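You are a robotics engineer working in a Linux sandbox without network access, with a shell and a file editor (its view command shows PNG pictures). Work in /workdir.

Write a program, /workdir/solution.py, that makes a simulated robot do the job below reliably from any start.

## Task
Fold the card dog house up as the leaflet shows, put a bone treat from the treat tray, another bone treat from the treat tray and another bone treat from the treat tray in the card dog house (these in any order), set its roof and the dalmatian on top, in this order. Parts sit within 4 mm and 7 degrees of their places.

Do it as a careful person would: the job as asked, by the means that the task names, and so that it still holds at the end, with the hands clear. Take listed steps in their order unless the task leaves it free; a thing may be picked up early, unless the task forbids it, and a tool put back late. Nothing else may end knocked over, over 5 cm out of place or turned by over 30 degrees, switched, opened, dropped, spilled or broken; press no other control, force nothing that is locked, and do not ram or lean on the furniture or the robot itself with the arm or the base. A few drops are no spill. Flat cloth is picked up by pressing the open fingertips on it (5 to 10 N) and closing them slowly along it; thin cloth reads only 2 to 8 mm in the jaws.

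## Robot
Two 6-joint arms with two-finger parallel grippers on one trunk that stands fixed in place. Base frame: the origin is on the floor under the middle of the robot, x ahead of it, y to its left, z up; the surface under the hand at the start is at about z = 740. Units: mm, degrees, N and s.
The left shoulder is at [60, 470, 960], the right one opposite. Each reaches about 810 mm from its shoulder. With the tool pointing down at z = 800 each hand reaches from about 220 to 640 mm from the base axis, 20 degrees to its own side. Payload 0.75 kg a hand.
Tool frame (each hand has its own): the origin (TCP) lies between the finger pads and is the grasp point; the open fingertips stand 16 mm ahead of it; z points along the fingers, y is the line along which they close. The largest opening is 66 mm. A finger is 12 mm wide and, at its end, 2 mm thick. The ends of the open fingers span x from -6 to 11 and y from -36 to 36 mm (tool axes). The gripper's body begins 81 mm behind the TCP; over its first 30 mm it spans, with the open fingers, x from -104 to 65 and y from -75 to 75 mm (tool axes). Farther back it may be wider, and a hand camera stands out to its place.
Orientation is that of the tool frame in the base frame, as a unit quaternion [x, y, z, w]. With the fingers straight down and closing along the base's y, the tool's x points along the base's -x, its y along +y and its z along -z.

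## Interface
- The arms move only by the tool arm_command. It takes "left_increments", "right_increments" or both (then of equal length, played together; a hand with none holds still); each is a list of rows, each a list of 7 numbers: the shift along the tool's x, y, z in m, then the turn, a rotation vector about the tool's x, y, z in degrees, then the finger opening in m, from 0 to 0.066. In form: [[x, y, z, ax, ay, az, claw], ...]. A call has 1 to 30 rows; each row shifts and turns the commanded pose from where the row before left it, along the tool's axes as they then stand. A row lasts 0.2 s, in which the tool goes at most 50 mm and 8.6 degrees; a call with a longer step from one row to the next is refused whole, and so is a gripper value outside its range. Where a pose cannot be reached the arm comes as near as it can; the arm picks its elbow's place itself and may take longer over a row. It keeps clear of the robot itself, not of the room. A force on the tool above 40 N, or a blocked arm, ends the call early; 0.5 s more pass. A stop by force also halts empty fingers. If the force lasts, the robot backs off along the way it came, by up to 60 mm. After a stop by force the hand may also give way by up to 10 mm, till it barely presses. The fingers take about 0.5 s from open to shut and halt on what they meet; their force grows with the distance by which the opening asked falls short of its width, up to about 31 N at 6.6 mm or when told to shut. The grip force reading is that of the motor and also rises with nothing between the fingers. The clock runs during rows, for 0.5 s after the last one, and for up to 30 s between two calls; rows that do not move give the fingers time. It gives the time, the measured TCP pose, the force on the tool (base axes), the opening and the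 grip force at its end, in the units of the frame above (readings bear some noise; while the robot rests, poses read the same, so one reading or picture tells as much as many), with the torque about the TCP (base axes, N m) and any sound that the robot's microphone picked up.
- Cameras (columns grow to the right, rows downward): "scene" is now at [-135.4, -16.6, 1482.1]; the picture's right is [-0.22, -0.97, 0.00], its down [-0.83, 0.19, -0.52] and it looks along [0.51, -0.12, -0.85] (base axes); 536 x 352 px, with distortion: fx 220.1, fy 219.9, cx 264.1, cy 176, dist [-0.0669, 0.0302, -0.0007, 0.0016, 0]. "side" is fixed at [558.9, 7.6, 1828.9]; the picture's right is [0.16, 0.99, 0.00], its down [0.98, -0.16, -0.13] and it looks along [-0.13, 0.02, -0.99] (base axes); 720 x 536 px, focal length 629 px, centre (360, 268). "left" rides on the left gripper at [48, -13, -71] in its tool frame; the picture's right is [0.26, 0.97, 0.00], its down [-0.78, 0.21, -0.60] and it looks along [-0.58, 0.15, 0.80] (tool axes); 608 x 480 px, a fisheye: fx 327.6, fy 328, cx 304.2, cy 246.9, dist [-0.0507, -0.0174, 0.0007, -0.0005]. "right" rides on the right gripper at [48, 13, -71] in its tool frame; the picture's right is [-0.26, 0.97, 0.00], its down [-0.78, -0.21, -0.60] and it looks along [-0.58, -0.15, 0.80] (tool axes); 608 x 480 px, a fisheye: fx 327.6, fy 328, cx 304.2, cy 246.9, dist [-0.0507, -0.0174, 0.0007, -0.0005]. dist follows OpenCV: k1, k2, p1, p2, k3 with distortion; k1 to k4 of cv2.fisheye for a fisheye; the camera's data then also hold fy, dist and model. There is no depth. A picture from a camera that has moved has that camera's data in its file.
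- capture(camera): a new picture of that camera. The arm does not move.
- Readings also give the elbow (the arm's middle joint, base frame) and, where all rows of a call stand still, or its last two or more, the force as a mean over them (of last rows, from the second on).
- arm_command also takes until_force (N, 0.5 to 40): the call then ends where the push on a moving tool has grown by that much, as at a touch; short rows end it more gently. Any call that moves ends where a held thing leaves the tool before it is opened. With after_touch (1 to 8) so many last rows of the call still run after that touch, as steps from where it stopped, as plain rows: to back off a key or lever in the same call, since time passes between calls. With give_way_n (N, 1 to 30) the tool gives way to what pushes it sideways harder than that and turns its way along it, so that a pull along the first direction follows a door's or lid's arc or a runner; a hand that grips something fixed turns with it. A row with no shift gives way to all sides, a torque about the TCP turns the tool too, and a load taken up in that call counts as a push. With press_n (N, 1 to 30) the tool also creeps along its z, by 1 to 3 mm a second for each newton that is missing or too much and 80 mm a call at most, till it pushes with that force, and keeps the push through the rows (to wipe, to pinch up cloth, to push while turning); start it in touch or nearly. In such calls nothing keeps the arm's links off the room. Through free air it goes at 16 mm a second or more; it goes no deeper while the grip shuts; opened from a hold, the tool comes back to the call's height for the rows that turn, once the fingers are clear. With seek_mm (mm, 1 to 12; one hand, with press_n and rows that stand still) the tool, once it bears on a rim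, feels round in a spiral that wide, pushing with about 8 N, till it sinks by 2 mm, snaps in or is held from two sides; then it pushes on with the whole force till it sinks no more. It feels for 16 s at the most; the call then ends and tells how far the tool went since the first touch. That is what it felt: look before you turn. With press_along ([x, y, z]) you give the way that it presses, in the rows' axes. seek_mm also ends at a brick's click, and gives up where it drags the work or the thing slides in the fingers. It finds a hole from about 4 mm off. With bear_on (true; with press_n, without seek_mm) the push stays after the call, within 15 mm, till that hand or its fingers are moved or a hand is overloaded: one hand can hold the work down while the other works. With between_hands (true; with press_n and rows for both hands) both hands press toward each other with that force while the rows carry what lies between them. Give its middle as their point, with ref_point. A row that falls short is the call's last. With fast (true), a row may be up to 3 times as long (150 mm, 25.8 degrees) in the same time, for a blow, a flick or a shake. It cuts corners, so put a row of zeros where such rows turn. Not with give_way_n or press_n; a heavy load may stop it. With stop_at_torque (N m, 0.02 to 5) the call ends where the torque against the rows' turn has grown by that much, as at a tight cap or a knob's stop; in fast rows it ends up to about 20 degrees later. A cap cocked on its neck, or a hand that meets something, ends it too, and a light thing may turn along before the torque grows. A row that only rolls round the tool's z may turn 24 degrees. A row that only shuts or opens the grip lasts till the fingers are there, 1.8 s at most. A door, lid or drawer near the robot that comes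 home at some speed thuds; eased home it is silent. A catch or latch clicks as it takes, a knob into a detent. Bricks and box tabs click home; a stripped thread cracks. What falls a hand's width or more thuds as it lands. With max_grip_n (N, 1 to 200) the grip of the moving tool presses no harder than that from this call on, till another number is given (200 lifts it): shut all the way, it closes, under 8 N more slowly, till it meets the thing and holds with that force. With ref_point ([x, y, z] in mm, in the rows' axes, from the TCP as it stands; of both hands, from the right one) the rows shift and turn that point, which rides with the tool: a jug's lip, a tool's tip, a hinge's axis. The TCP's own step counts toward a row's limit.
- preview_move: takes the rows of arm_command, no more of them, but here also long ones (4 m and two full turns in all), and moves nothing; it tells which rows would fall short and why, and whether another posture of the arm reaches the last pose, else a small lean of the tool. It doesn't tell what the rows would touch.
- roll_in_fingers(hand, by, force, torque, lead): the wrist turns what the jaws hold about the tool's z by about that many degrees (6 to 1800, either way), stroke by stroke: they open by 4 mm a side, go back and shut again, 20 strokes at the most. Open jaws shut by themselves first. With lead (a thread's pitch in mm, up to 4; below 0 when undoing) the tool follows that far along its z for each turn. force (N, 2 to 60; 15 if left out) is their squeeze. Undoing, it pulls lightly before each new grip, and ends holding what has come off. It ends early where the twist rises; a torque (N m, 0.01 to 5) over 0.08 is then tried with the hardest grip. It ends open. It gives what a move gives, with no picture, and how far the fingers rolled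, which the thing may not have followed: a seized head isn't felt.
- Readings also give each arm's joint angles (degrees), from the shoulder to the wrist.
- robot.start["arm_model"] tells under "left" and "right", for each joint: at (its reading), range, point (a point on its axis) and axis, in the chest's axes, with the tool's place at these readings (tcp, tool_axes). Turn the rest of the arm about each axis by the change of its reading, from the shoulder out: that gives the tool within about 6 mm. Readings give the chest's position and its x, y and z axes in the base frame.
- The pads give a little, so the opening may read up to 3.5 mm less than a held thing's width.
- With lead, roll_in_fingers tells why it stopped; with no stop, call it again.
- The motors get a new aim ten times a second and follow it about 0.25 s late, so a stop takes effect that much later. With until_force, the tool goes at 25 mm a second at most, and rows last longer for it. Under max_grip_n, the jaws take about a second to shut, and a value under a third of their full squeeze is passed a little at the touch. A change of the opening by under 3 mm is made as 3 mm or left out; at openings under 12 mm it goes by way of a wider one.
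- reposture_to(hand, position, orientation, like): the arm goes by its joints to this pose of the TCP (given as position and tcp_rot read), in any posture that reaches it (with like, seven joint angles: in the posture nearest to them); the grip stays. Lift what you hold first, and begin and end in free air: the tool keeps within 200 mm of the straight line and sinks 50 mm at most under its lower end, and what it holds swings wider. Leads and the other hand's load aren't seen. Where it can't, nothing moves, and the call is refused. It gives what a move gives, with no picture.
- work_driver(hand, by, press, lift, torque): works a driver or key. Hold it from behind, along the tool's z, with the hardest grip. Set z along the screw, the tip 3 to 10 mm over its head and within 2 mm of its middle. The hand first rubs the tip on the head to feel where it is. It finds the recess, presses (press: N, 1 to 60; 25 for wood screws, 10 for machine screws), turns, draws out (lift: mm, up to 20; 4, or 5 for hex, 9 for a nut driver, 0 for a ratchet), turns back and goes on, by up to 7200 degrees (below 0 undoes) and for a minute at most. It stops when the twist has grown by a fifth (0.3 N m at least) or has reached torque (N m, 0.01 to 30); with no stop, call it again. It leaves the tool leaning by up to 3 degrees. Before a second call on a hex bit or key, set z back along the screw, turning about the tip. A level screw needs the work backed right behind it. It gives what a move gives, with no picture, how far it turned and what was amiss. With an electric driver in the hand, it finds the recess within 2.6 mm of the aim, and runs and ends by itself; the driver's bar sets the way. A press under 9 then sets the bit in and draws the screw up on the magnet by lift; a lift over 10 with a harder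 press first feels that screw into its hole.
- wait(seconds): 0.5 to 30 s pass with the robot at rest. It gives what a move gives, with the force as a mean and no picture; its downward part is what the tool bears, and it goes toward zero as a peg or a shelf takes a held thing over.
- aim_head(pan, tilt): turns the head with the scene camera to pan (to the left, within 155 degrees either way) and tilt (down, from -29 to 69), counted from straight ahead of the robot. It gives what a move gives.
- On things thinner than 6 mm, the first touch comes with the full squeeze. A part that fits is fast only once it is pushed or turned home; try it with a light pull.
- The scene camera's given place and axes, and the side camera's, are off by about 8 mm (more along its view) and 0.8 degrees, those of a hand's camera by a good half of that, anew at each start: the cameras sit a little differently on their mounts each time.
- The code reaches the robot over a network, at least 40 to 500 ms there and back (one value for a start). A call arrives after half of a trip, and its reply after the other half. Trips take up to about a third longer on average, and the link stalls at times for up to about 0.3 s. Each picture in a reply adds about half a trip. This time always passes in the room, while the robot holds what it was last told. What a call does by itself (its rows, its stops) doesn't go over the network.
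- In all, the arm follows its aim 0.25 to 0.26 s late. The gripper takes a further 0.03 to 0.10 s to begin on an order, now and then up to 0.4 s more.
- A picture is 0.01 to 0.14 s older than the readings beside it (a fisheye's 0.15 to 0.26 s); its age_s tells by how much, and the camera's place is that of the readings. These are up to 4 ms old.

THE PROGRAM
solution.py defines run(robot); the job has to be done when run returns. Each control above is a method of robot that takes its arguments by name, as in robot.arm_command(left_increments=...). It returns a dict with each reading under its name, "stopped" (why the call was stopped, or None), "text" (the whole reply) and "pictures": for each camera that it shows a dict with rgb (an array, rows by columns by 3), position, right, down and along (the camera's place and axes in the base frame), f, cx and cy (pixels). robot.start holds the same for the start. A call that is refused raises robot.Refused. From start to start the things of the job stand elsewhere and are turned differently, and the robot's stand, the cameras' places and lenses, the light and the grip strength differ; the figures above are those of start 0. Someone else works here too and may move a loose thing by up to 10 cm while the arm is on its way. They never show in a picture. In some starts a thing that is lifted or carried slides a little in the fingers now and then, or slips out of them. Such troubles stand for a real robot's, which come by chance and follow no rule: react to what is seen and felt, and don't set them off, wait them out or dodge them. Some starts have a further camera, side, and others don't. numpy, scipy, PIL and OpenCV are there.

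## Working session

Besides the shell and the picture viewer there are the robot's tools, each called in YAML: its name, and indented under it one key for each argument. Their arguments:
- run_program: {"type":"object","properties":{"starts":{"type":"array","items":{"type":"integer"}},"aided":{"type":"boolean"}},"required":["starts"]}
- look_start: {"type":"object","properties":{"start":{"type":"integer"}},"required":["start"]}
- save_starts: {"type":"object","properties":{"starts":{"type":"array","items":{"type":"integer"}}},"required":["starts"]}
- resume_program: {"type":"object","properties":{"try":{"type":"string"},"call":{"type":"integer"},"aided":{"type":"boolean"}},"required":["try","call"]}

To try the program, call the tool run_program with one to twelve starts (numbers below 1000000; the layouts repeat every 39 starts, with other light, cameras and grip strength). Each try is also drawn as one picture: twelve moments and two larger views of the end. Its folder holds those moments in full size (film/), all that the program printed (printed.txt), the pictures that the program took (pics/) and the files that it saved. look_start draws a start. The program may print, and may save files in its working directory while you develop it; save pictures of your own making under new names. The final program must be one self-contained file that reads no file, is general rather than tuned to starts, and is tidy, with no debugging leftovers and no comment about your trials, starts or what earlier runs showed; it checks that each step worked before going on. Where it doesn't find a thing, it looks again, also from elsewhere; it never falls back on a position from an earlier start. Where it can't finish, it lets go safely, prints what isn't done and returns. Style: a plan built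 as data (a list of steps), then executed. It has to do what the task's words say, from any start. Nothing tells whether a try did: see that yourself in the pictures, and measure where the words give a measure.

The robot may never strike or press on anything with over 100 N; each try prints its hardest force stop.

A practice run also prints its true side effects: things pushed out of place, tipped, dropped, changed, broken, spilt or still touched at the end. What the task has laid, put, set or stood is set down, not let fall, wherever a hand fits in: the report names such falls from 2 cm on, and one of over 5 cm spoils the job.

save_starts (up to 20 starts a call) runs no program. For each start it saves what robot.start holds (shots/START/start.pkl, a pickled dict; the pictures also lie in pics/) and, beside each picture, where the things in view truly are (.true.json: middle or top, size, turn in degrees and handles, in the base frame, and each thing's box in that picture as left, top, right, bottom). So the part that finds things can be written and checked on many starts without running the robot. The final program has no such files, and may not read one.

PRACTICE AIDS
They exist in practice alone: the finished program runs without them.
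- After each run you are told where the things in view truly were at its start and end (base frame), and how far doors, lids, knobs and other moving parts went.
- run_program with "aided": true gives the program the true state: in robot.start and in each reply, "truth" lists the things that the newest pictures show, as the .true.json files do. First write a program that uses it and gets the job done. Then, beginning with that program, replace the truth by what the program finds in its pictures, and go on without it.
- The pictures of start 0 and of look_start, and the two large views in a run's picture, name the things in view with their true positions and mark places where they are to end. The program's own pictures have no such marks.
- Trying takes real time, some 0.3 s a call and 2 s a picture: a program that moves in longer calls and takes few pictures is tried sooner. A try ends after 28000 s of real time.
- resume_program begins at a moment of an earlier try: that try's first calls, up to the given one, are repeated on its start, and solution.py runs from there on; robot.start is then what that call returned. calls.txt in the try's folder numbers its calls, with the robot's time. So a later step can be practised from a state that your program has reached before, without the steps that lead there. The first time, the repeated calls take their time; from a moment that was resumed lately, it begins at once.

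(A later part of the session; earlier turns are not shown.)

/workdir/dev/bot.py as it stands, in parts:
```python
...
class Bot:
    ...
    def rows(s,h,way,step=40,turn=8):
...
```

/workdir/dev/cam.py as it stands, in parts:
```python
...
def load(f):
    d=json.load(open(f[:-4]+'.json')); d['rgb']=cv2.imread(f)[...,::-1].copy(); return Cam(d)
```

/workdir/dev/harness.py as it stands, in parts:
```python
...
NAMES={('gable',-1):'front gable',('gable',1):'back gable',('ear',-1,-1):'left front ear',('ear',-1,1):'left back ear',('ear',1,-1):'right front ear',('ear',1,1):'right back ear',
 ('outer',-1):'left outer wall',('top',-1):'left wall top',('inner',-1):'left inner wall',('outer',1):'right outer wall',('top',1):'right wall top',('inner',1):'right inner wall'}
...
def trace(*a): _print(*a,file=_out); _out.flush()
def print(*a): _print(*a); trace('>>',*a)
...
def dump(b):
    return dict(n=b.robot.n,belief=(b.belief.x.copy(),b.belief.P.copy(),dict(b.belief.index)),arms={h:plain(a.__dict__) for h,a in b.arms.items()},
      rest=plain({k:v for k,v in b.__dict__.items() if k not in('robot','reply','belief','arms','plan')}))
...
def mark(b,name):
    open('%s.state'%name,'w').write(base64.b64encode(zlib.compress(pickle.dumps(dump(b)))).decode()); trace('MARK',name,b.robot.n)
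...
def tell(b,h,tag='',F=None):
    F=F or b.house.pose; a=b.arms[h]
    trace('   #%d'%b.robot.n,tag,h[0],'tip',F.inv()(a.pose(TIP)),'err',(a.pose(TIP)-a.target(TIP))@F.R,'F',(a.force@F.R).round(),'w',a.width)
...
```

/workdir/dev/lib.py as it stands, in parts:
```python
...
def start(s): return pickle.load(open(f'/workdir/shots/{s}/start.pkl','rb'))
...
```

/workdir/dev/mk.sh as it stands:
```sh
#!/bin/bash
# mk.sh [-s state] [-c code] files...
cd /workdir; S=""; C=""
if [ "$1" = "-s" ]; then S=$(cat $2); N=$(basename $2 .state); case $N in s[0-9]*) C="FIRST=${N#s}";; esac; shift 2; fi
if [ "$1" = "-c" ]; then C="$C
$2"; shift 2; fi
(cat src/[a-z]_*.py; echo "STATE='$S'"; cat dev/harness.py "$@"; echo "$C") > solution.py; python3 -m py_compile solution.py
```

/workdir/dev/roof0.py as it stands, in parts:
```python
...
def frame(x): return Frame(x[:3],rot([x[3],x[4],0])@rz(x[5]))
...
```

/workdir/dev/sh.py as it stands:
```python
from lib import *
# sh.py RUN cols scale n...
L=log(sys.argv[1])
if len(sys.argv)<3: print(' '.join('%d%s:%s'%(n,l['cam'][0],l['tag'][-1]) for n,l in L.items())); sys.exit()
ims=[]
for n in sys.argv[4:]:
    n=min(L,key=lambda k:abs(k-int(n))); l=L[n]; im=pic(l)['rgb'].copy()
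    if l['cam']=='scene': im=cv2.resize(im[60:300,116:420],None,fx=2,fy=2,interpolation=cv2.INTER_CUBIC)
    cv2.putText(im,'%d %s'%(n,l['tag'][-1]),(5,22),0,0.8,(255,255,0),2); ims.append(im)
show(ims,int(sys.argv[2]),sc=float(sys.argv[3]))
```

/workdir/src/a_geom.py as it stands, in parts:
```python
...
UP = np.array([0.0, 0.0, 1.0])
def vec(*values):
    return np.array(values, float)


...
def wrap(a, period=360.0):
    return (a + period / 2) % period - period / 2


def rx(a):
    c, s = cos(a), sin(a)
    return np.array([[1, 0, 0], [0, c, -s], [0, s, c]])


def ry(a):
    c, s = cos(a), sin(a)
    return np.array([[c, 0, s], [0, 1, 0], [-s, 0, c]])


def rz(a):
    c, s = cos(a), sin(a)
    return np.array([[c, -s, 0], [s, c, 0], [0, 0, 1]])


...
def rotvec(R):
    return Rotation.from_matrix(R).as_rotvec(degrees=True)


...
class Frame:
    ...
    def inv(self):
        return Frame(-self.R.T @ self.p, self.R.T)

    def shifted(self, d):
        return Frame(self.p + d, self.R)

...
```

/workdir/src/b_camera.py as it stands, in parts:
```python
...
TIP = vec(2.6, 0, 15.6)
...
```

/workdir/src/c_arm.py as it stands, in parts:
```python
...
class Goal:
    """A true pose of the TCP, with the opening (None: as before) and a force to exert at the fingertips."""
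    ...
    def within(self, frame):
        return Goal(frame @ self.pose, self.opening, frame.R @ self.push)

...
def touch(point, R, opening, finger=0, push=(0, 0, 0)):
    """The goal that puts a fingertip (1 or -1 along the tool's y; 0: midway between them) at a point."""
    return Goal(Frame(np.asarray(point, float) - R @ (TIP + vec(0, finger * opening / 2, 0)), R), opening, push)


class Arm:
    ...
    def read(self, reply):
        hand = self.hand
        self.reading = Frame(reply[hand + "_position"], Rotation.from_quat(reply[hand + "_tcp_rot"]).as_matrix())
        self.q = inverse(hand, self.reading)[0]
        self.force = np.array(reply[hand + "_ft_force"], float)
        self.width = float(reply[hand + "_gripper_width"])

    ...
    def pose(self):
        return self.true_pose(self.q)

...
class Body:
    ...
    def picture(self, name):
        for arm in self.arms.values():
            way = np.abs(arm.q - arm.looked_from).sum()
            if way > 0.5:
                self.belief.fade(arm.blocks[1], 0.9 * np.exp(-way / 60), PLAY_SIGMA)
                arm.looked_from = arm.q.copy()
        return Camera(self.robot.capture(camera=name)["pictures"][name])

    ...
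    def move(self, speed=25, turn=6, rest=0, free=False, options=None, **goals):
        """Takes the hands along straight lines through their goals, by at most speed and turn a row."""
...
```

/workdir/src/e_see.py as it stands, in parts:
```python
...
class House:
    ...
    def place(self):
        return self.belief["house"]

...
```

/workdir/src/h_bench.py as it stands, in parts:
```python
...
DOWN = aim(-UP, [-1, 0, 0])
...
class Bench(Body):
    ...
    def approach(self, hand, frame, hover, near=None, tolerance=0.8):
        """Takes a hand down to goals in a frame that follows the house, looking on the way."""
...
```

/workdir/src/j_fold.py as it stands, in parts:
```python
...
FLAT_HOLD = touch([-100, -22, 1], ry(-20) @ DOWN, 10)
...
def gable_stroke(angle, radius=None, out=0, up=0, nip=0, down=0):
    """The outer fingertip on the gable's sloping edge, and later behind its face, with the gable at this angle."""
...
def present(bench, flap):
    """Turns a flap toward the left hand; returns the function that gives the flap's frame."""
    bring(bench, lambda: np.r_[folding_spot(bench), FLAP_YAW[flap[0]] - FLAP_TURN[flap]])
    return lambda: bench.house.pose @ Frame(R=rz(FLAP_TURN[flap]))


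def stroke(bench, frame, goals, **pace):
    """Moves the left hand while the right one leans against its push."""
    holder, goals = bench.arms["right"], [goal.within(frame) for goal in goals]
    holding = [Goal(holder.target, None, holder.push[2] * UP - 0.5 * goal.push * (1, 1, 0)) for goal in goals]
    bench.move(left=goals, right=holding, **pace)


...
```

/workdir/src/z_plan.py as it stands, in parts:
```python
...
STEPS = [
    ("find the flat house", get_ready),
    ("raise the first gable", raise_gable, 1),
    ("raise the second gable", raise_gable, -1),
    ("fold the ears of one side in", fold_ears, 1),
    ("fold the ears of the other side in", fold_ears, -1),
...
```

```bash
cd /workdir/dev && python3 sh.py 029 3 0.8 102 112 140 40 55 88
```

```text
(no output)
```

View /workdir/v/a.png

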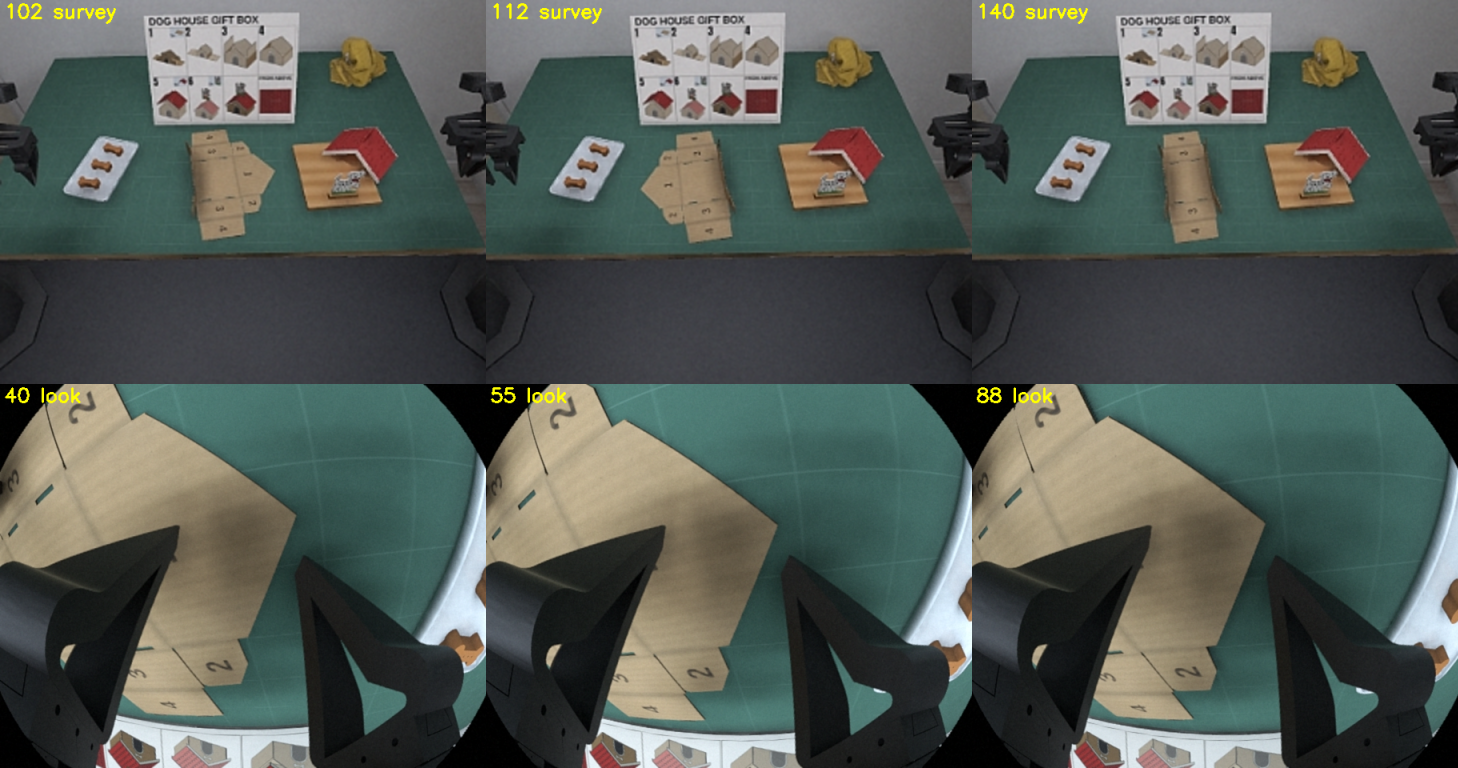

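```bash
cd /workdir && sed -n 1,213p dev/prim.py | grep -n "def \|NIP\|nip" | head -60; sed -n '/^def lift_gable/,/^def /p' dev/prim.py; sed -n '/^def gable/,/^def /p' dev/prim.py | head -60
```

```text
1:def tipat(p,R,off=TIP): return Frame(np.asarray(p,float)-R@off,R)
3:def above(pose): return pose.shifted(max(TRAVEL-pose(TIP)[2],0)*UP)
4:def rise(b,h):
9:def park(b,h):
11:def travel(b,h,pose,opening):
13:def press(b,h,P,opening,force=12):
19:def flap(part,s): return Frame(R=rz({('gable',1):0,('gable',-1):180,('wall',1):-90,('wall',-1):90}[part,s]))
20:def leaning(t,yaw=0): return rz(yaw)@aim(vec(0,-sin(t),-cos(t)),vec(-1,0,0))
21:def finger(s,w): return TIP+vec(0,s*w/2,0)
22:def fold(b,name): return b.belief['folds'][HINGES.index(name)]
23:def house_at(y): return Frame(vec(y[0],y[1],TABLE+1),rz(y[2]))
24:def grips(b):
30:def shift(b,goal,tol=(10,10,5)):
62:def hold_for_gable(b,s):
65:def raise_gable(b,s,end=153,secs=14,preload=6):
67:    def goal(a,r=None,out=0,up=0,force=0,down=0):
74:    def both(way,**k): b.move(left=way,right=[Goal(P,None,N-.5*g.push*[1,1,0]) for g in way],**k)
91:def side_R(b,Fl,t):
94:def hold_wall(b,s):
96:def fold_ear(b,s,e,gap=24,secs=10):
98:    def goal(a,w=60,rho=38,z=25):
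112:def hold_gable(b,s,sy,force=10,flip=-1):
115:    def P(): return b.H@panel_frames(b.belief['folds'])['gable',sy]@Frame(vec(-s*38,sy*(GABLE_HINGE+68),0),aim([s*sin(30),-sy*cos(30),0],[-flip*s,0,0]))
121:def let_go(b,h,w=36):
124:def fold_ear(b,s,sy,end=143,secs=10):
126:    def goal(a,rho=36):
138:def fold_wall(b,s,x=0,preload=6,stop=None):
140:    def goal(a,be,rho,t,w,which=1,out=0,up=0,force=0,down=0,lift=None):
146:    def both(way,**k): b.move(left=way,right=[Goal(P,None,N-.5*g.push*[1,1,0]) for g in way],**k)
164:    def grip(z,w): return Goal(F@tipat([x,WALL_HINGE+1.5,z],R0,finger(o,w)),w)
171:def fold_wall(b,s,x=0,preload=3):
173:    def at(y,z,t,w=60,which=1,push=(0,0,0)): return Goal(F@tipat([x,y,z],rx(-t)@R0,finger(o*which,w)),w,F.R@np.array(push,float))
174:    def face(a,be,rho):
178:    def edge():
180:    def both(way,**k): b.move(left=way,right=[Goal(P,None,N-.5*g.push*[1,1,0]) for g in way],**k)
207:    def grip(z,w): return at(WALL_HINGE+1.5,z,0,w)
```

```bash
cd /workdir && sed -n 38,52p runs/029_start0/calls.txt | cut -c1-250
```

```text
38 78.6 s capture
39 81.0 s arm_command
40 81.3 s capture
41 82.9 s arm_command
42 84.2 s arm_command
43 86.0 s arm_command
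44 92.9 s arm_command
45 95.0 s arm_command
46 101.0 s arm_command
47 115.9 s wait
48 120.8 s arm_command
49 122.0 s arm_command
50 124.3 s arm_command
51 124.7 s capture
52 127.3 s arm_command
```

```bash
cd /workdir && sed -n 62,90p dev/prim.py
```

```text
def hold_for_gable(b,s):
    d=vec(-1,0,0); t=20
    press(b,RT,flap('gable',s)@tipat([-100,-22,1],aim(-d*sin(t)-UP*cos(t),d)),10)
def raise_gable(b,s,end=153,secs=14,preload=6):
    h=L; Ff=lambda:b.H@flap('gable',s); F=Ff(); a0=fold(b,('gable',s))
    def goal(a,r=None,out=0,up=0,force=0,down=0):
        r=np.interp(a,[40,75],[96.4,84]) if r is None else r
        t=np.interp(a,[0,30,70],[5,16,36]); yaw=np.interp(a,[0,40,90],[-34,-28,0]); w=np.interp(a,[100,135],[50,24])
        p=vec(np.interp(a,[60,100],[10,0]),GABLE_HINGE+r*cos(a)+np.interp(a,[40,90],[0,1])*sin(a),r*sin(a)+np.interp(a,[30,90],[-1,1])*abs(cos(a)))
        R=leaning(t,yaw); n=rz(yaw)@vec(0,1,0)
        return Goal(F@tipat(p+out*n+up*UP,R,finger(1,w)),w,F.R@(force*unit(vec(-100,-22,0)-p)-down*UP))
    hold=b.arms[RT]; P=hold.target; N=hold.push[2]*UP
    def both(way,**k): b.move(left=way,right=[Goal(P,None,N-.5*g.push*[1,1,0]) for g in way],**k)
    if a0<15:
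        travel(b,h,goal(0,out=12).pose,50); b.look(h); F=Ff()
        b.move(free=True,left=goal(0,out=7,up=16)); b.look(h); F=Ff()
        b.settle(h,goal(0,out=4,up=6).pose)
        b.move(speed=2,rest=1,left=goal(0,out=3,up=-.5,down=3)); b.tell(h,'down',finger(1,50),F)
        both([goal(0,force=preload,down=1)],speed=2,rest=1); b.tell(h,'in',finger(1,50),F)
        both([goal(a,force=preload*np.interp(a,[25,55],[1,0])) for a in np.r_[np.arange(1,6)*.6,np.arange(6,61,6)]],speed=3); b.tell(h,'60',finger(1,50),F); b.spy(h,'lifted')
        a1=60
    else:
        a1=a0-14
        travel(b,h,goal(a1,r=130).pose,50); b.look(h); F=Ff()
        b.move(free=True,speed=15,left=[goal(a1,r=130),goal(a1,r=90)])
    b.move(speed=6,rest=1,left=[goal(a,r=min(90,np.interp(a,[40,75],[96.4,84]))) for a in np.linspace(a1,end,14)[1:]]); b.tell(h,'end',finger(1,24),F); b.spy(h,'pushed')
    b.robot.wait(seconds=secs)
    b.move(speed=8,left=[goal(a) for a in np.linspace(end,74,8)]+[goal(74,r=125)]); b.spy(h,'back')
    rise(b,h)
```

```bash
cd /workdir && cat > dev/x1.py <<'EOF'
def truth_fold(b,hn):
    T={t['name']:t for t in b.robot.now}; t=T.get('card dog house') or b.robot.truth.get('card dog house')
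    f=-1 if abs(wrap(t['yaw']-b.house.place[2]))>90 else 1
    u=T.get('card dog house '+NAMES[(hn[0],*[f*x for x in hn[1:]])]); return u and u['now']
def lift_test(bench):
    hinge=('gable',1); frame=present(bench,hinge); arm=bench.arms['left']
    bench.approach("right", frame, FLAT_HOLD.shifted(16 * UP), FLAT_HOLD.shifted(5 * UP), 1.5)
    bench.move(rest=1, right=Goal(FLAT_HOLD.pose, None, -12 * UP).within(frame()))
    def tip(): 
        g=gable_stroke(0).within(frame()); d=arm.pose(TIP+vec(0,25,0))-g.pose(TIP+vec(0,25,0)); return d@(frame().R@rz(-34))
    for nip,down,pause in PARAMS:
        bench.approach("left", frame, gable_stroke(0, out=7, up=16), gable_stroke(0, out=4, up=6)); t0=tip()
        bench.move(speed=2, rest=1, left=gable_stroke(0, out=3, up=-0.5, down=3).within(frame())); t1=tip()
        stroke(bench, frame(), [gable_stroke(0, nip=nip, down=down)]*2,speed=4,rest=pause); t2=tip()
        stroke(bench, frame(), [gable_stroke(a, nip=nip) for a in (0.6, 1.2, 1.8, 2.4, 3, 6, 9)], speed=4); t3=tip()
        bench.picture('left'); trace('nip',nip,'down',down,t0,t1,t2,t3,'angle',truth_fold(bench,hinge))
        stroke(bench, frame(), [gable_stroke(3,out=2)], speed=4)
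        bench.move(speed=4,left=[gable_stroke(3,out=10).within(frame()),gable_stroke(3,out=10,up=20).within(frame())])
STEPS[1:]=[('test',lift_test)]
PARAMS=[(3,1,0),(6,1,1),(4.5,1,1),(3,1,2),(8,1,1),(6,3,1)]
EOF
dev/mk.sh dev/x1.py
```

```text
(no output)
```

run_program:
  starts: [0,1]
  aided: true

```text
start 0: the program ran to its end; ended at 204 s after 120 calls; force stops 0; side effects: none; picture: runs/030_start0/film.png
truly, at the start (base frame, mm): card dog house middle [463.0, 38.0, 741.0], turned 120.0 degrees; bone treat middle [433.0, 399.0, 753.0], turned 82.0 degrees; card dog house inside top [460.0, 36.0, 742.0], turned 120.0 degrees; bone treat middle [492.0, 379.0, 753.0], turned 75.0 degrees; bone treat middle [551.0, 358.0, 753.0], turned 68.0 degrees; red dog house roof middle [518.0, -329.0, 792.0], turned -129.0 degrees; stamped dalmatian middle [379.0, -254.0, 804.0], turned -85.0 degrees; card dog house right inner wall middle [386.0, 170.0, 741.0], turned to -0.0 degrees (shut 90.0, open 0.0); card dog house right wall top middle [400.0, 146.0, 741.0], turned to -0.0 degrees (shut 90.0, open 0.0); card dog house right outer wall middle [414.0, 121.0, 741.0], turned to 0.0 degrees (shut 90.0, open 0.0); card dog house right front ear middle [486.0, 158.0, 741.0], turned to 0.0 degrees (shut 90.0, open 0.0); card dog house right back ear middle [347.0, 77.0, 741.0], turned to 0.0 degrees (shut 90.0, open 0.0); card dog house back gable middle [379.0, -12.0, 741.0], turned to -0.0 degrees (shut 90.0, open 0.0); treat tray middle [492.0, 379.0, 746.0], turned 75.0 degrees; card dog house left back ear middle [441.0, -83.0, 741.0], turned to 0.0 degrees (shut 90.0, open 0.0); card dog house front gable middle [548.0, 87.0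, 741.0], turned to -0.0 degrees (shut 90.0, open 0.0)
truly, at the end (base frame, mm): card dog house middle [446.0, 68.0, 741.0], turned -174.0 degrees; bone treat middle [433.0, 399.0, 753.0], turned 82.0 degrees; card dog house inside top [446.0, 64.0, 742.0], turned -174.0 degrees; bone treat middle [492.0, 379.0, 753.0], turned 75.0 degrees; bone treat middle [551.0, 358.0, 753.0], turned 68.0 degrees; red dog house roof middle [518.0, -329.0, 792.0], turned -129.0 degrees; stamped dalmatian middle [379.0, -254.0, 804.0], turned -85.0 degrees; treat tray middle [492.0, 379.0, 746.0], turned 75.0 degrees; roof holder middle [457.0, -247.0, 754.0], turned -85.0 degrees; card dog house right front ear middle [345.0, 139.0, 742.0], turned to 1.4 degrees (shut 90.0, open 0.0); card dog house front gable middle [436.0, 166.0, 742.0], turned to 0.8 degrees (shut 90.0, open 0.0); card dog house right inner wall middle [293.0, 53.0, 741.0], turned to -0.0 degrees (shut 90.0, open 0.0); card dog house right wall top middle [321.0, 56.0, 741.0], turned to 0.5 degrees (shut 90.0, open 0.0); card dog house right outer wall middle [349.0, 58.0, 741.0], turned to -0.0 degrees (shut 90.0, open 0.0)
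truly, parts that move: card dog house right inner wall turns from 90 (shut) to 0 (open) degrees: -0 at the start, -0 to -0 on the way, -0 at the end; card dog house right wall top turns from 90 (shut) to 0 (open) degrees: -0 at the start, -0 to 0.5 on the way, 0.5 at the end; card dog house right outer wall turns from 90 (shut) to 0 (open) degrees: 0 at the start, 0 to 2.8 on the way, -0 at the end; card dog house right front ear turns from 90 (shut) to 0 (open) degrees: 0 at the start, 0 to 2.3 on the way, 1.4 at the end; card dog house right back ear turns from 90 (shut) to 0 (open) degrees: 0 at the start, 0 to 2.7 on the way, 1.3 at the end; card dog house back gable turns from 90 (shut) to 0 (open) degrees: -0 at the start, -0 to -0 on the way, 0 at the end; card dog house left back ear turns from 90 (shut) to 0 (open) degrees: 0 at the start, 0 to 0 on the way, 0 at the end; card dog house front gable turns from 90 (shut) to 0 (open) degrees: -0 at the start, -0 to 8.2 on the way, 0.8 at the end
All steps are done.

start 1: the program ran to its end; ended at 171 s after 123 calls; force stops 0; side effects: none; picture: runs/030_start1/film.png
truly, at the start (base frame, mm): card dog house middle [448.0, -68.0, 741.0], turned -53.0 degrees; bone treat middle [406.0, 225.0, 753.0], turned 121.0 degrees; card dog house inside top [451.0, -65.0, 742.0], turned -53.0 degrees; bone treat middle [465.0, 246.0, 753.0], turned 114.0 degrees; bone treat middle [523.0, 267.0, 753.0], turned 107.0 degrees; red dog house roof middle [476.0, -308.0, 792.0], turned 70.0 degrees; stamped dalmatian middle [301.0, -401.0, 804.0], turned -84.0 degrees; card dog house front gable middle [370.0, -126.0, 741.0], turned to -0.0 degrees (shut 90.0, open 0.0); card dog house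 right front ear middle [439.0, -190.0, 741.0], turned to -0.0 degrees (shut 90.0, open 0.0); card dog house right outer wall middle [506.0, -145.0, 741.0], turned to 0.0 degrees (shut 90.0, open 0.0); card dog house left front ear middle [328.0, -42.0, 741.0], turned to -0.0 degrees (shut 90.0, open 0.0); card dog house right wall top middle [523.0, -168.0, 741.0], turned to -0.0 degrees (shut 90.0, open 0.0); card dog house left inner wall middle [356.0, 55.0, 741.0], turned to -0.0 degrees (shut 90.0, open 0.0); card dog house right inner wall middle [540.0, -190.0, 741.0], turned to -0.0 degrees (shut 90.0, open 0.0); card dog house left wall top middle [373.0, 33.0, 741.0], turned to -0.0 degrees (shut 90.0, open 0.0); card dog house left outer wall middle [390.0, 10.0, 741.0], turned to 0.0 degrees (shut 90.0, open 0.0)
truly, at the end (base frame, mm): card dog house middle [342.0, -104.0, 741.0], turned 38.0 degrees; bone treat middle [406.0, 225.0, 753.0], turned 121.0 degrees; card dog house inside top [339.0, -101.0, 742.0], turned 38.0 degrees; bone treat middle [465.0, 246.0, 753.0], turned 114.0 degrees; bone treat middle [523.0, 267.0, 753.0], turned 107.0 degrees; red dog house roof middle [477.0, -309.0, 792.0], turned 69.0 degrees; stamped dalmatian middle [301.0, -401.0, 804.0], turned -84.0 degrees; roof holder middle [379.0, -392.0, 754.0], turned -84.0 degrees; card dog house left front ear middle [319.0, -225.0, 741.0], turned to 0.0 degrees (shut 90.0, open 0.0); treat tray middle [465.0, 246.0, 746.0], turned 114.0 degrees; card dog house left inner wall middle [222.0, -199.0, 741.0], turned to -0.0 degrees (shut 90.0, open 0.0); card dog house left wall top middle [243.0, -182.0, 741.0], turned to -0.0 degrees (shut 90.0, open 0.0); card dog house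 left outer wall middle [266.0, -164.0, 741.0], turned to 0.0 degrees (shut 90.0, open 0.0); card dog house front gable middle [402.0, -181.0, 741.0], turned to 0.0 degrees (shut 90.0, open 0.0); card dog house left back ear middle [219.0, -99.0, 741.0], turned to 0.0 degrees (shut 90.0, open 0.0)
truly, parts that move: card dog house front gable turns from 90 (shut) to 0 (open) degrees: -0 at the start, -0 to -0 on the way, 0 at the end; card dog house right front ear turns from 90 (shut) to 0 (open) degrees: -0 at the start, -0 to -0 on the way, 0 at the end; card dog house right outer wall turns from 90 (shut) to 0 (open) degrees: 0 at the start, 0 to 0 on the way, 0 at the end; card dog house left front ear turns from 90 (shut) to 0 (open) degrees: -0 at the start, -0 to -0 on the way, 0 at the end; card dog house right wall top turns from 90 (shut) to 0 (open) degrees: -0 at the start, -0 to -0 on the way, -0 at the end; card dog house left inner wall turns from 90 (shut) to 0 (open) degrees: -0 at the start, -0 to -0 on the way, -0 at the end; card dog house right inner wall turns from 90 (shut) to 0 (open) degrees: -0 at the start, -0 to -0 on the way, -0 at the end; card dog house left wall top turns from 90 (shut) to 0 (open) degrees: -0 at the start, -0 to -0 on the way, -0 at the end
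All steps are done.
```

```bash
cd /workdir && cat runs/030_start0/trace.txt runs/030_start1/trace.txt
```

```text
MARK s0 0
 #6 survey [448.1  33.3 -59.1] q0.95 room 186 edge 222 err [-14.9  -4.7   0.9] 
STEP 0 find the flat house True calls 6 clock None real 11
MARK s1 6
 #7 survey [448.6  33.9 -59.1] q0.95 room 186 edge 222 err [-14.4  -4.1   0.9] 
  way (40, 84, (6, 20)) [448.6  33.9 -59.1] [442.  48.  10.]
 #17 survey [433.8  63.6   2.3] q0.95 room 208 edge 222 err [-16.2  -1.4   0.3] 
  way (60, 84, (6, 20)) [433.8  63.6   2.3] [433.8  63.6  10. ]
 #27 survey [433.8  66.2   5.7] q0.96 room 212 edge 226 err [-12.2  -1.8   0.7] 
nip 3 down 1 [-0.1  3.9  6.4] [0.1 3.6 1.1] [ 0.7 -1.4  1.6] [ 0.6 -1.7 13.8] angle 6.0
nip 6 down 1 [0.2 4.8 6.6] [0.6 3.1 1.1] [ 1.2 -2.5  1.2] [ 0.1 -3.4 14.1] angle 6.3
nip 4.5 down 1 [0.2 4.  6.2] [-1.9  3.5  0.8] [-1.6 -2.3  2.3] [-1.7 -2.8 13. ] angle 5.7
nip 3 down 1 [0.6 3.7 6.2] [-2.4  3.8  1.1] [-2.7 -1.8  2.1] [-2.5 -2.3 13.1] angle 6.5
nip 8 down 1 [0.4 4.2 6.5] [-1.9  3.4  0.9] [-1.5 -2.8  1.3] [-1.  -3.7 14.3] angle 8.2
nip 6 down 3 [0.5 4.  5.7] [-1.2  3.1  0.7] [-1.7 -2.7  1.7] [-1.4 -3.7 15.8] angle 7.4
STEP 1 test True calls 117 clock 196.3 real 207
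>> All steps are done.
MARK end 120
MARK s0 0
 #6 survey [445.8 -73.6 -53.1] q0.95 room 160 edge 218 err [-2.2 -5.6 -0.1] 
STEP 0 find the flat house True calls 6 clock None real 7
MARK s1 6
 #7 survey [445.7 -74.2 -53.1] q0.95 room 162 edge 218 err [-2.3 -6.2 -0.1] 
  way (70, 84, (20, 4)) [445.7 -74.2 -53.1] [386. -48.  10.]
 #17 survey [385.7 -42.8   6.1] q0.97 room 182 edge 222 err [ 0.7 -1.8  0.1] 
  way (90, 84, (6, 4)) [385.7 -42.8   6.1] [346. -40.  10.]
 #28 survey [348.4 -41.8  11.7] q0.97 room 197 edge 222 err [ 0.4  0.2 -0.3] 
nip 3 down 1 [0.1 3.9 6.7] [0.3 3.5 1. ] [ -6.4 -18.5   1.2] [ -3.4 -20.4  16.7] angle 0.0
nip 6 down 1 [-0.2  4.9  5.8] [-0.4  4.8  1.9] [-16.9 -31.1   2.4] [-14.3 -31.7  16.7] angle -0.0
nip 4.5 down 1 [1.4 4.3 5.9] [-1.3  4.4  1.2] [-15.  -15.5   1.3] [-13.  -18.9  17.2] angle -0.0
nip 3 down 1 [0.5 4.2 6.3] [-0.2  2.2  1.2] [ -9.4 -10.7   1.4] [ -6.7 -13.2  16.4] angle -0.0
nip 8 down 1 [0.8 3.4 6.2] [-0.1  2.6  1.8] [ -9.1 -18.4   3.6] [-13.5 -22.   17. ] angle -0.0
nip 6 down 3 [1.8 1.9 7.9] [ 3.7 -1.4  5.4] [ 3.9 -1.9  4.9] [-3.8  2.8  4.5] angle -0.0
STEP 1 test True calls 120 clock 164.4 real 135
>> All steps are done.
MARK end 123
```

```bash
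cd /workdir/dev && python3 sh.py 030_start1; python3 sh.py 030_start1 3 0.8 28 30 32 38 40 47
```

```text
2l:get_ready 3r:get_ready 6s:survey 7s:survey 9l:look 10r:look 17s:survey 19l:look 20r:look 28s:survey 30r:look 32r:look 39l:look 41l:look 46l:lift_test 51l:look 53l:look 61l:lift_test 66l:look 68l:look 76l:lift_test 81l:look 83l:look 88l:lift_test 93l:look 95l:look 103l:lift_test 108l:look 110l:look 118l:lift_test
```

View /workdir/v/a.png

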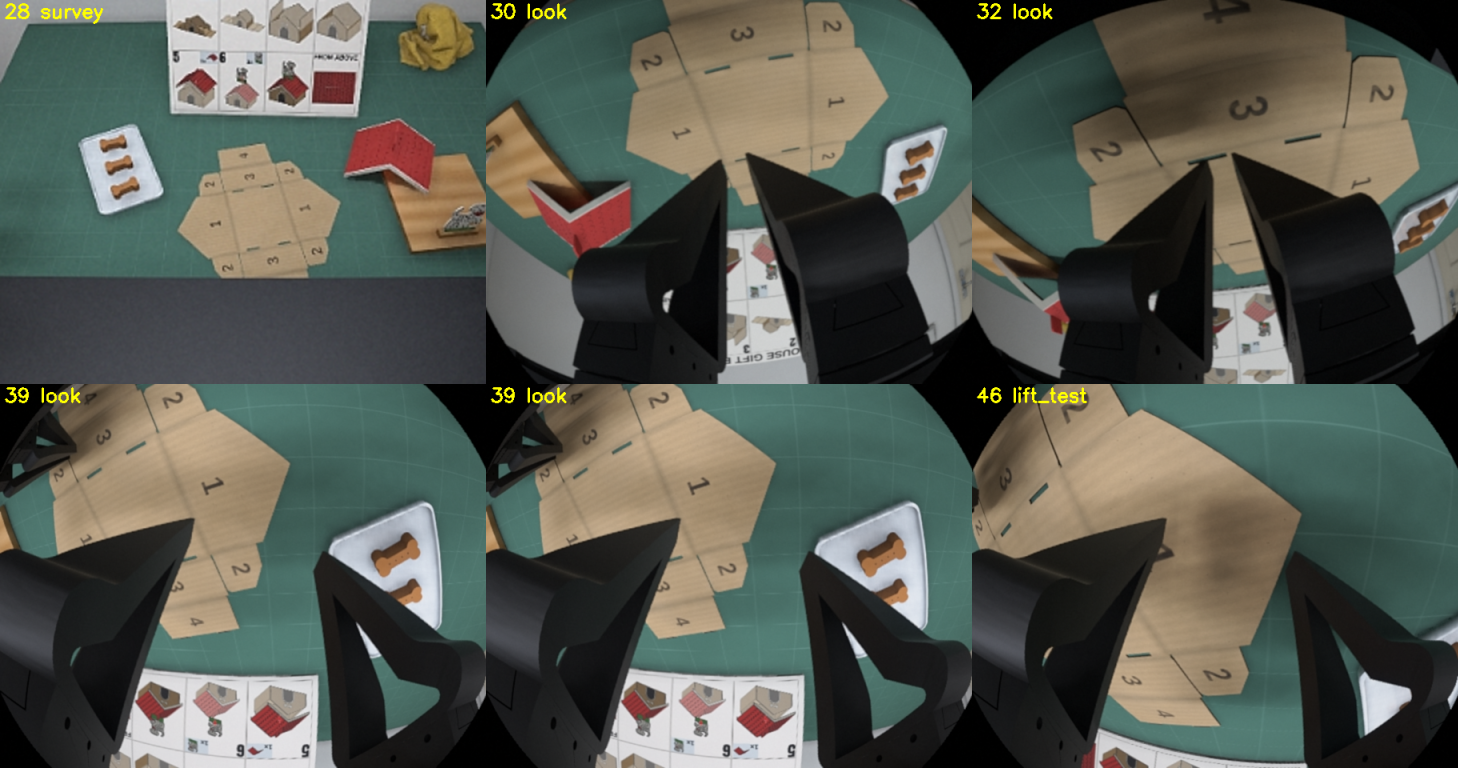

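```bash
cd /workdir && python3 - <<'EOF'
s=open('dev/x1.py').read()
s=s.replace("""    bench.move(rest=1, right=Goal(FLAT_HOLD.pose, None, -12 * UP).within(frame()))
""","""    tell(bench,'right','near',frame()); trace(bench.arms['right'].q,bench.arms['right'].trim)
    bench.move(rest=1, right=Goal(FLAT_HOLD.pose, None, -12 * UP).within(frame())); tell(bench,'right','held',frame()); mark(bench,'held')
""")
s=s.replace("t2=tip()","t2=tip(); tell(bench,'right','nip',frame()); tell(bench,'left','nip',frame())")
s=s.replace("PARAMS=[(3,1,0),(6,1,1),(4.5,1,1),(3,1,2),(8,1,1),(6,3,1)]","PARAMS=[(1.5,1,1),(3,1,1)]")
open('dev/x1.py','w').write(s)
EOF
dev/mk.sh dev/x1.py; cat runs/030_start1/calls.txt | sed -n 28,48p
```

```text
28 50.1 s capture
29 53.8 s arm_command
30 53.9 s capture
31 55.8 s arm_command
32 55.9 s capture
33 57.0 s arm_command
34 57.8 s arm_command
35 58.6 s arm_command
36 59.5 s arm_command
37 60.3 s arm_command
38 64.0 s arm_command
39 64.1 s capture
40 66.2 s arm_command
41 66.3 s capture
42 67.6 s arm_command
43 69.2 s arm_command
44 70.3 s arm_command
45 72.7 s arm_command
46 72.8 s capture
47 74.2 s arm_command
48 76.2 s arm_command
```

run_program:
  starts: [1]
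  aided: true

```text
start 1: the program ran to its end; ended at 101 s after 66 calls; force stops 0; side effects: none; picture: runs/031_start1/film.png
truly, at the start (base frame, mm): card dog house middle [448.0, -68.0, 741.0], turned -53.0 degrees; bone treat middle [406.0, 225.0, 753.0], turned 121.0 degrees; card dog house inside top [451.0, -65.0, 742.0], turned -53.0 degrees; bone treat middle [465.0, 246.0, 753.0], turned 114.0 degrees; bone treat middle [523.0, 267.0, 753.0], turned 107.0 degrees; red dog house roof middle [476.0, -308.0, 792.0], turned 70.0 degrees; stamped dalmatian middle [301.0, -401.0, 804.0], turned -84.0 degrees; card dog house front gable middle [370.0, -126.0, 741.0], turned to -0.0 degrees (shut 90.0, open 0.0); card dog house right front ear middle [439.0, -190.0, 741.0], turned to -0.0 degrees (shut 90.0, open 0.0); card dog house right outer wall middle [506.0, -145.0, 741.0], turned to 0.0 degrees (shut 90.0, open 0.0); card dog house left front ear middle [328.0, -42.0, 741.0], turned to -0.0 degrees (shut 90.0, open 0.0); card dog house right wall top middle [523.0, -168.0, 741.0], turned to -0.0 degrees (shut 90.0, open 0.0); card dog house left inner wall middle [356.0, 55.0, 741.0], turned to -0.0 degrees (shut 90.0, open 0.0); card dog house right inner wall middle [540.0, -190.0, 741.0], turned to -0.0 degrees (shut 90.0, open 0.0); card dog house left wall top middle [373.0, 33.0, 741.0], turned to -0.0 degrees (shut 90.0, open 0.0); card dog house left outer wall middle [390.0, 10.0, 741.0], turned to 0.0 degrees (shut 90.0, open 0.0)
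truly, at the end (base frame, mm): card dog house middle [345.0, -56.0, 741.0], turned 16.0 degrees; bone treat middle [406.0, 225.0, 753.0], turned 121.0 degrees; card dog house inside top [344.0, -52.0, 742.0], turned 16.0 degrees; bone treat middle [465.0, 246.0, 753.0], turned 114.0 degrees; bone treat middle [523.0, 267.0, 753.0], turned 107.0 degrees; red dog house roof middle [472.0, -308.0, 792.0], turned 72.0 degrees; stamped dalmatian middle [301.0, -401.0, 804.0], turned -84.0 degrees; roof holder middle [379.0, -392.0, 754.0], turned -84.0 degrees; treat tray middle [465.0, 246.0, 746.0], turned 114.0 degrees; card dog house left front ear middle [278.0, -158.0, 741.0], turned to 0.0 degrees (shut 90.0, open 0.0); card dog house front gable middle [372.0, -150.0, 741.0], turned to 0.0 degrees (shut 90.0, open 0.0); card dog house left inner wall middle [198.0, -97.0, 741.0], turned to -0.0 degrees (shut 90.0, open 0.0); card dog house left wall top middle [224.0, -90.0, 741.0], turned to -0.0 degrees (shut 90.0, open 0.0); card dog house left outer wall middle [252.0, -82.0, 741.0], turned to 0.0 degrees (shut 90.0, open 0.0)
truly, parts that move: card dog house front gable turns from 90 (shut) to 0 (open) degrees: -0 at the start, -0 to -0 on the way, 0 at the end; card dog house right front ear turns from 90 (shut) to 0 (open) degrees: -0 at the start, -0 to -0 on the way, 0 at the end; card dog house right outer wall turns from 90 (shut) to 0 (open) degrees: 0 at the start, 0 to 0 on the way, 0 at the end; card dog house left front ear turns from 90 (shut) to 0 (open) degrees: -0 at the start, -0 to -0 on the way, 0 at the end; card dog house right wall top turns from 90 (shut) to 0 (open) degrees: -0 at the start, -0 to -0 on the way, 0 at the end; card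 dog house left inner wall turns from 90 (shut) to 0 (open) degrees: -0 at the start, -0 to -0 on the way, -0 at the end; card dog house right inner wall turns from 90 (shut) to 0 (open) degrees: -0 at the start, -0 to -0 on the way, -0 at the end; card dog house left wall top turns from 90 (shut) to 0 (open) degrees: -0 at the start, -0 to -0 on the way, -0 at the end
All steps are done.
```

```bash
cd /workdir && cat runs/031_start1/trace.txt
```

```text
MARK s0 0
 #6 survey [445.9 -72.9 -53.1] q0.95 room 160 edge 218 err [-2.1 -4.9 -0.1] 
STEP 0 find the flat house True calls 6 clock None real 6
MARK s1 6
 #7 survey [445.8 -73.2 -53.2] q0.95 room 160 edge 218 err [-2.2 -5.2 -0.2] 
  way (70, 84, (20, 4)) [445.8 -73.2 -53.2] [370. -48.  10.]
 #18 survey [372.9 -43.4   7. ] q0.97 room 187 edge 222 err [-0.1 -1.4 -0. ] 
  way (100, 98, (6, 4)) [372.9 -43.4   7. ] [346. -40.  10.]
 #28 survey [347.6 -39.7   9.3] q0.97 room 200 edge 222 err [-0.4 -0.7  0.3] 
   #36 near r tip [-97.2 -19.5  36. ] err [ 2.8  2.5 30. ] F [ 1. -1.  2.] w 9.9
[ 73.1  29.  107.5 -34.4  38.8  84.9] [-0.   7.1  2.  -5.8 -6.1  6.8]
   #37 held r tip [-97.2 -19.5  35.9] err [ 2.8  2.5 34.9] F [-0. -1.  1.] w 9.9
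MARK held 37
   #47 nip r tip [-97.3 -21.7  34.6] err [ 2.8  2.4 33.7] F [-1.  1.  0.] w 9.9
   #47 nip l tip [ -1.7 132.7   2.5] err [2.2 0.8 1.4] F [-2.  9.  7.] w 50.7
nip 1.5 down 1 [0.5 4.1 5.9] [0.9 3.2 1.3] [1.1 1.9 1.3] [ -0.5 -10.1  14. ] angle -0.0
   #59 nip r tip [-96.6 -14.8  33.3] err [ 2.5  1.9 32.6] F [-1. -3.  1.] w 9.9
   #59 nip l tip [-18.7 122.5   2.9] err [-14.8  -9.4   1.8] F [-1.  5.  2.] w 50.0
nip 3 down 1 [-0.2  3.5  6.5] [-0.7  3.9  1.2] [ -6.9 -16.    1.2] [ -3.1 -17.9  17.2] angle -0.0
STEP 1 test True calls 63 clock 94.3 real 73
>> All steps are done.
MARK end 66
```

```bash
cd /workdir && ls runs/031_start1 runs/031_start1/film; python3 -c "
import pickle
s=pickle.load(open('shots/1/start.pkl','rb')); print(s.keys()); print(s['text'][:1500]); print({k:v for k,v in s['arm_model'].items() if k not in ('left','right')})"
```

```text
runs/031_start1:
calls.txt
end.state
film
film.png
held.state
log.pkl
pics
printed.txt
s0.state
s1.state
solution.py
trace.txt

runs/031_start1/film:
00_0s.png
01_6s.png
02_13s.png
03_23s.png
04_32s.png
05_43s.png
06_50s.png
07_64s.png
08_76s.png
09_81s.png
10_92s.png
11_101s.png
dict_keys(['stopped', 'text', 'clock', 'left_position', 'left_tcp_rot', 'left_ft_force', 'left_wrist_torque', 'left_gripper_width', 'left_finger_force', 'left_joint angles', 'left_elbow', 'right_position', 'right_tcp_rot', 'right_ft_force', 'right_wrist_torque', 'right_gripper_width', 'right_finger_force', 'right_joint angles', 'right_elbow', 'chest position', 'chest axes', 'head pan, tilt', 'pictures', 'arm_model'])
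clock: 0.0
left_position: [329.9, 126.3, 1008.4]
left_tcp_rot: [0.002, 1.0, 0.006, -0.004]
left_ft_force: [0.1, 0.5, -0.3]
left_wrist_torque: [0.0, -0.02, 0.01]
left_gripper_width: 66.0
left_finger_force: 0.2
left_joint angles: [51.9, 16.2, 0.0, 78.2, 0.0, 86.5, 51.5]
left_elbow: [146.8, 359.0, 1230.9]
right_position: [382.0, -167.0, 970.2]
right_tcp_rot: [-0.003, 1.0, -0.006, -0.005]
right_ft_force: [-0.6, -0.4, 0.3]
right_wrist_torque: [0.0, -0.03, 0.03]
right_gripper_width: 66.0
right_finger_force: 0.1
right_joint angles: [43.3, 18.3, 0.0, 82.5, 0.0, 80.1, 43.0]
right_elbow: [170.1, -367.0, 1226.1]
chest position: [0.0, -0.1, 959.9]
chest axes: [[1.0, 0.0, 0.0], [0.0, 1.0, 0.0], [0.0, 0.0, 1.0]]
head pan, tilt: [-18.9, 57.1]
{}
```

View /workdir/runs/031_start1/film.png

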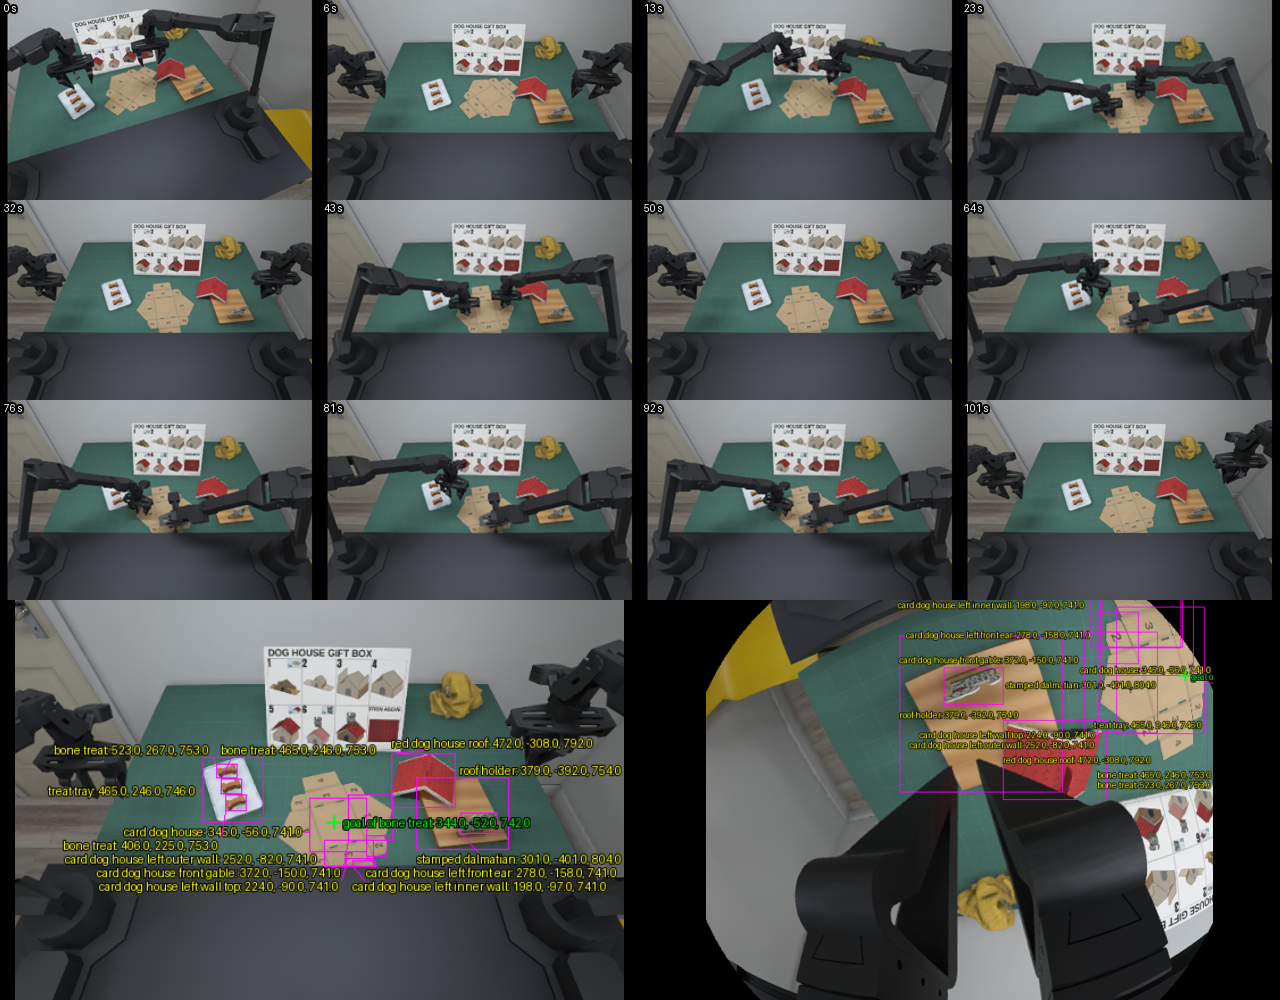

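```bash
cd /workdir && cat > dev/x2.py <<'EOF'
def probe(bench):
    res=[]
    for hand,R,z,y in [('right',ry(-20)@DOWN,741,-60),('right',DOWN,741,-60),('right',DOWN,741,-300),('right',DOWN,790,-60),('right',rz(-90)@DOWN,741,-60),('right',rz(-150)@DOWN,741,-60),('right',rx(30)@DOWN,741,-60),('right',ry(-40)@DOWN,741,-60),('right',ry(-40)@DOWN,780,-60),('left',DOWN,741,200),('left',rz(90)@DOWN,741,200)]:
        arm=bench.arms[hand]; lo,hi=130,400; txt=''
        for _ in range(7):
            x=(lo+hi)/2; P=touch([x,y,z],R,10).pose; rows=[]; c=arm.command
            for p in (P.shifted((1000-z)*UP),P):
                ch=c.inv()@p; c=p; rows.append([*map(float,ch.p/1000),*map(float,rotvec(ch.R)),0.01])
            r=bench.robot.preview_move(**{hand+'_increments':rows}); t=r['text']
            if not res and _<3: trace(x,t[:600])
            bad='short' in t and 'no row' not in t.lower() and 'none' not in t.lower()
            if bad: lo=x; txt=t
            else: hi=x
        P=touch([hi,y,z],R,10).pose; res.append((hand,P.p,P.R)); trace(hand,rotvec(R@DOWN.T),z,y,'x',hi,txt[:200])
    pickle.dump(res,open('res.pkl','wb'))
STEPS[1:]=[('test',probe)]
EOF
dev/mk.sh dev/x2.py
```

```text
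(no output)
```

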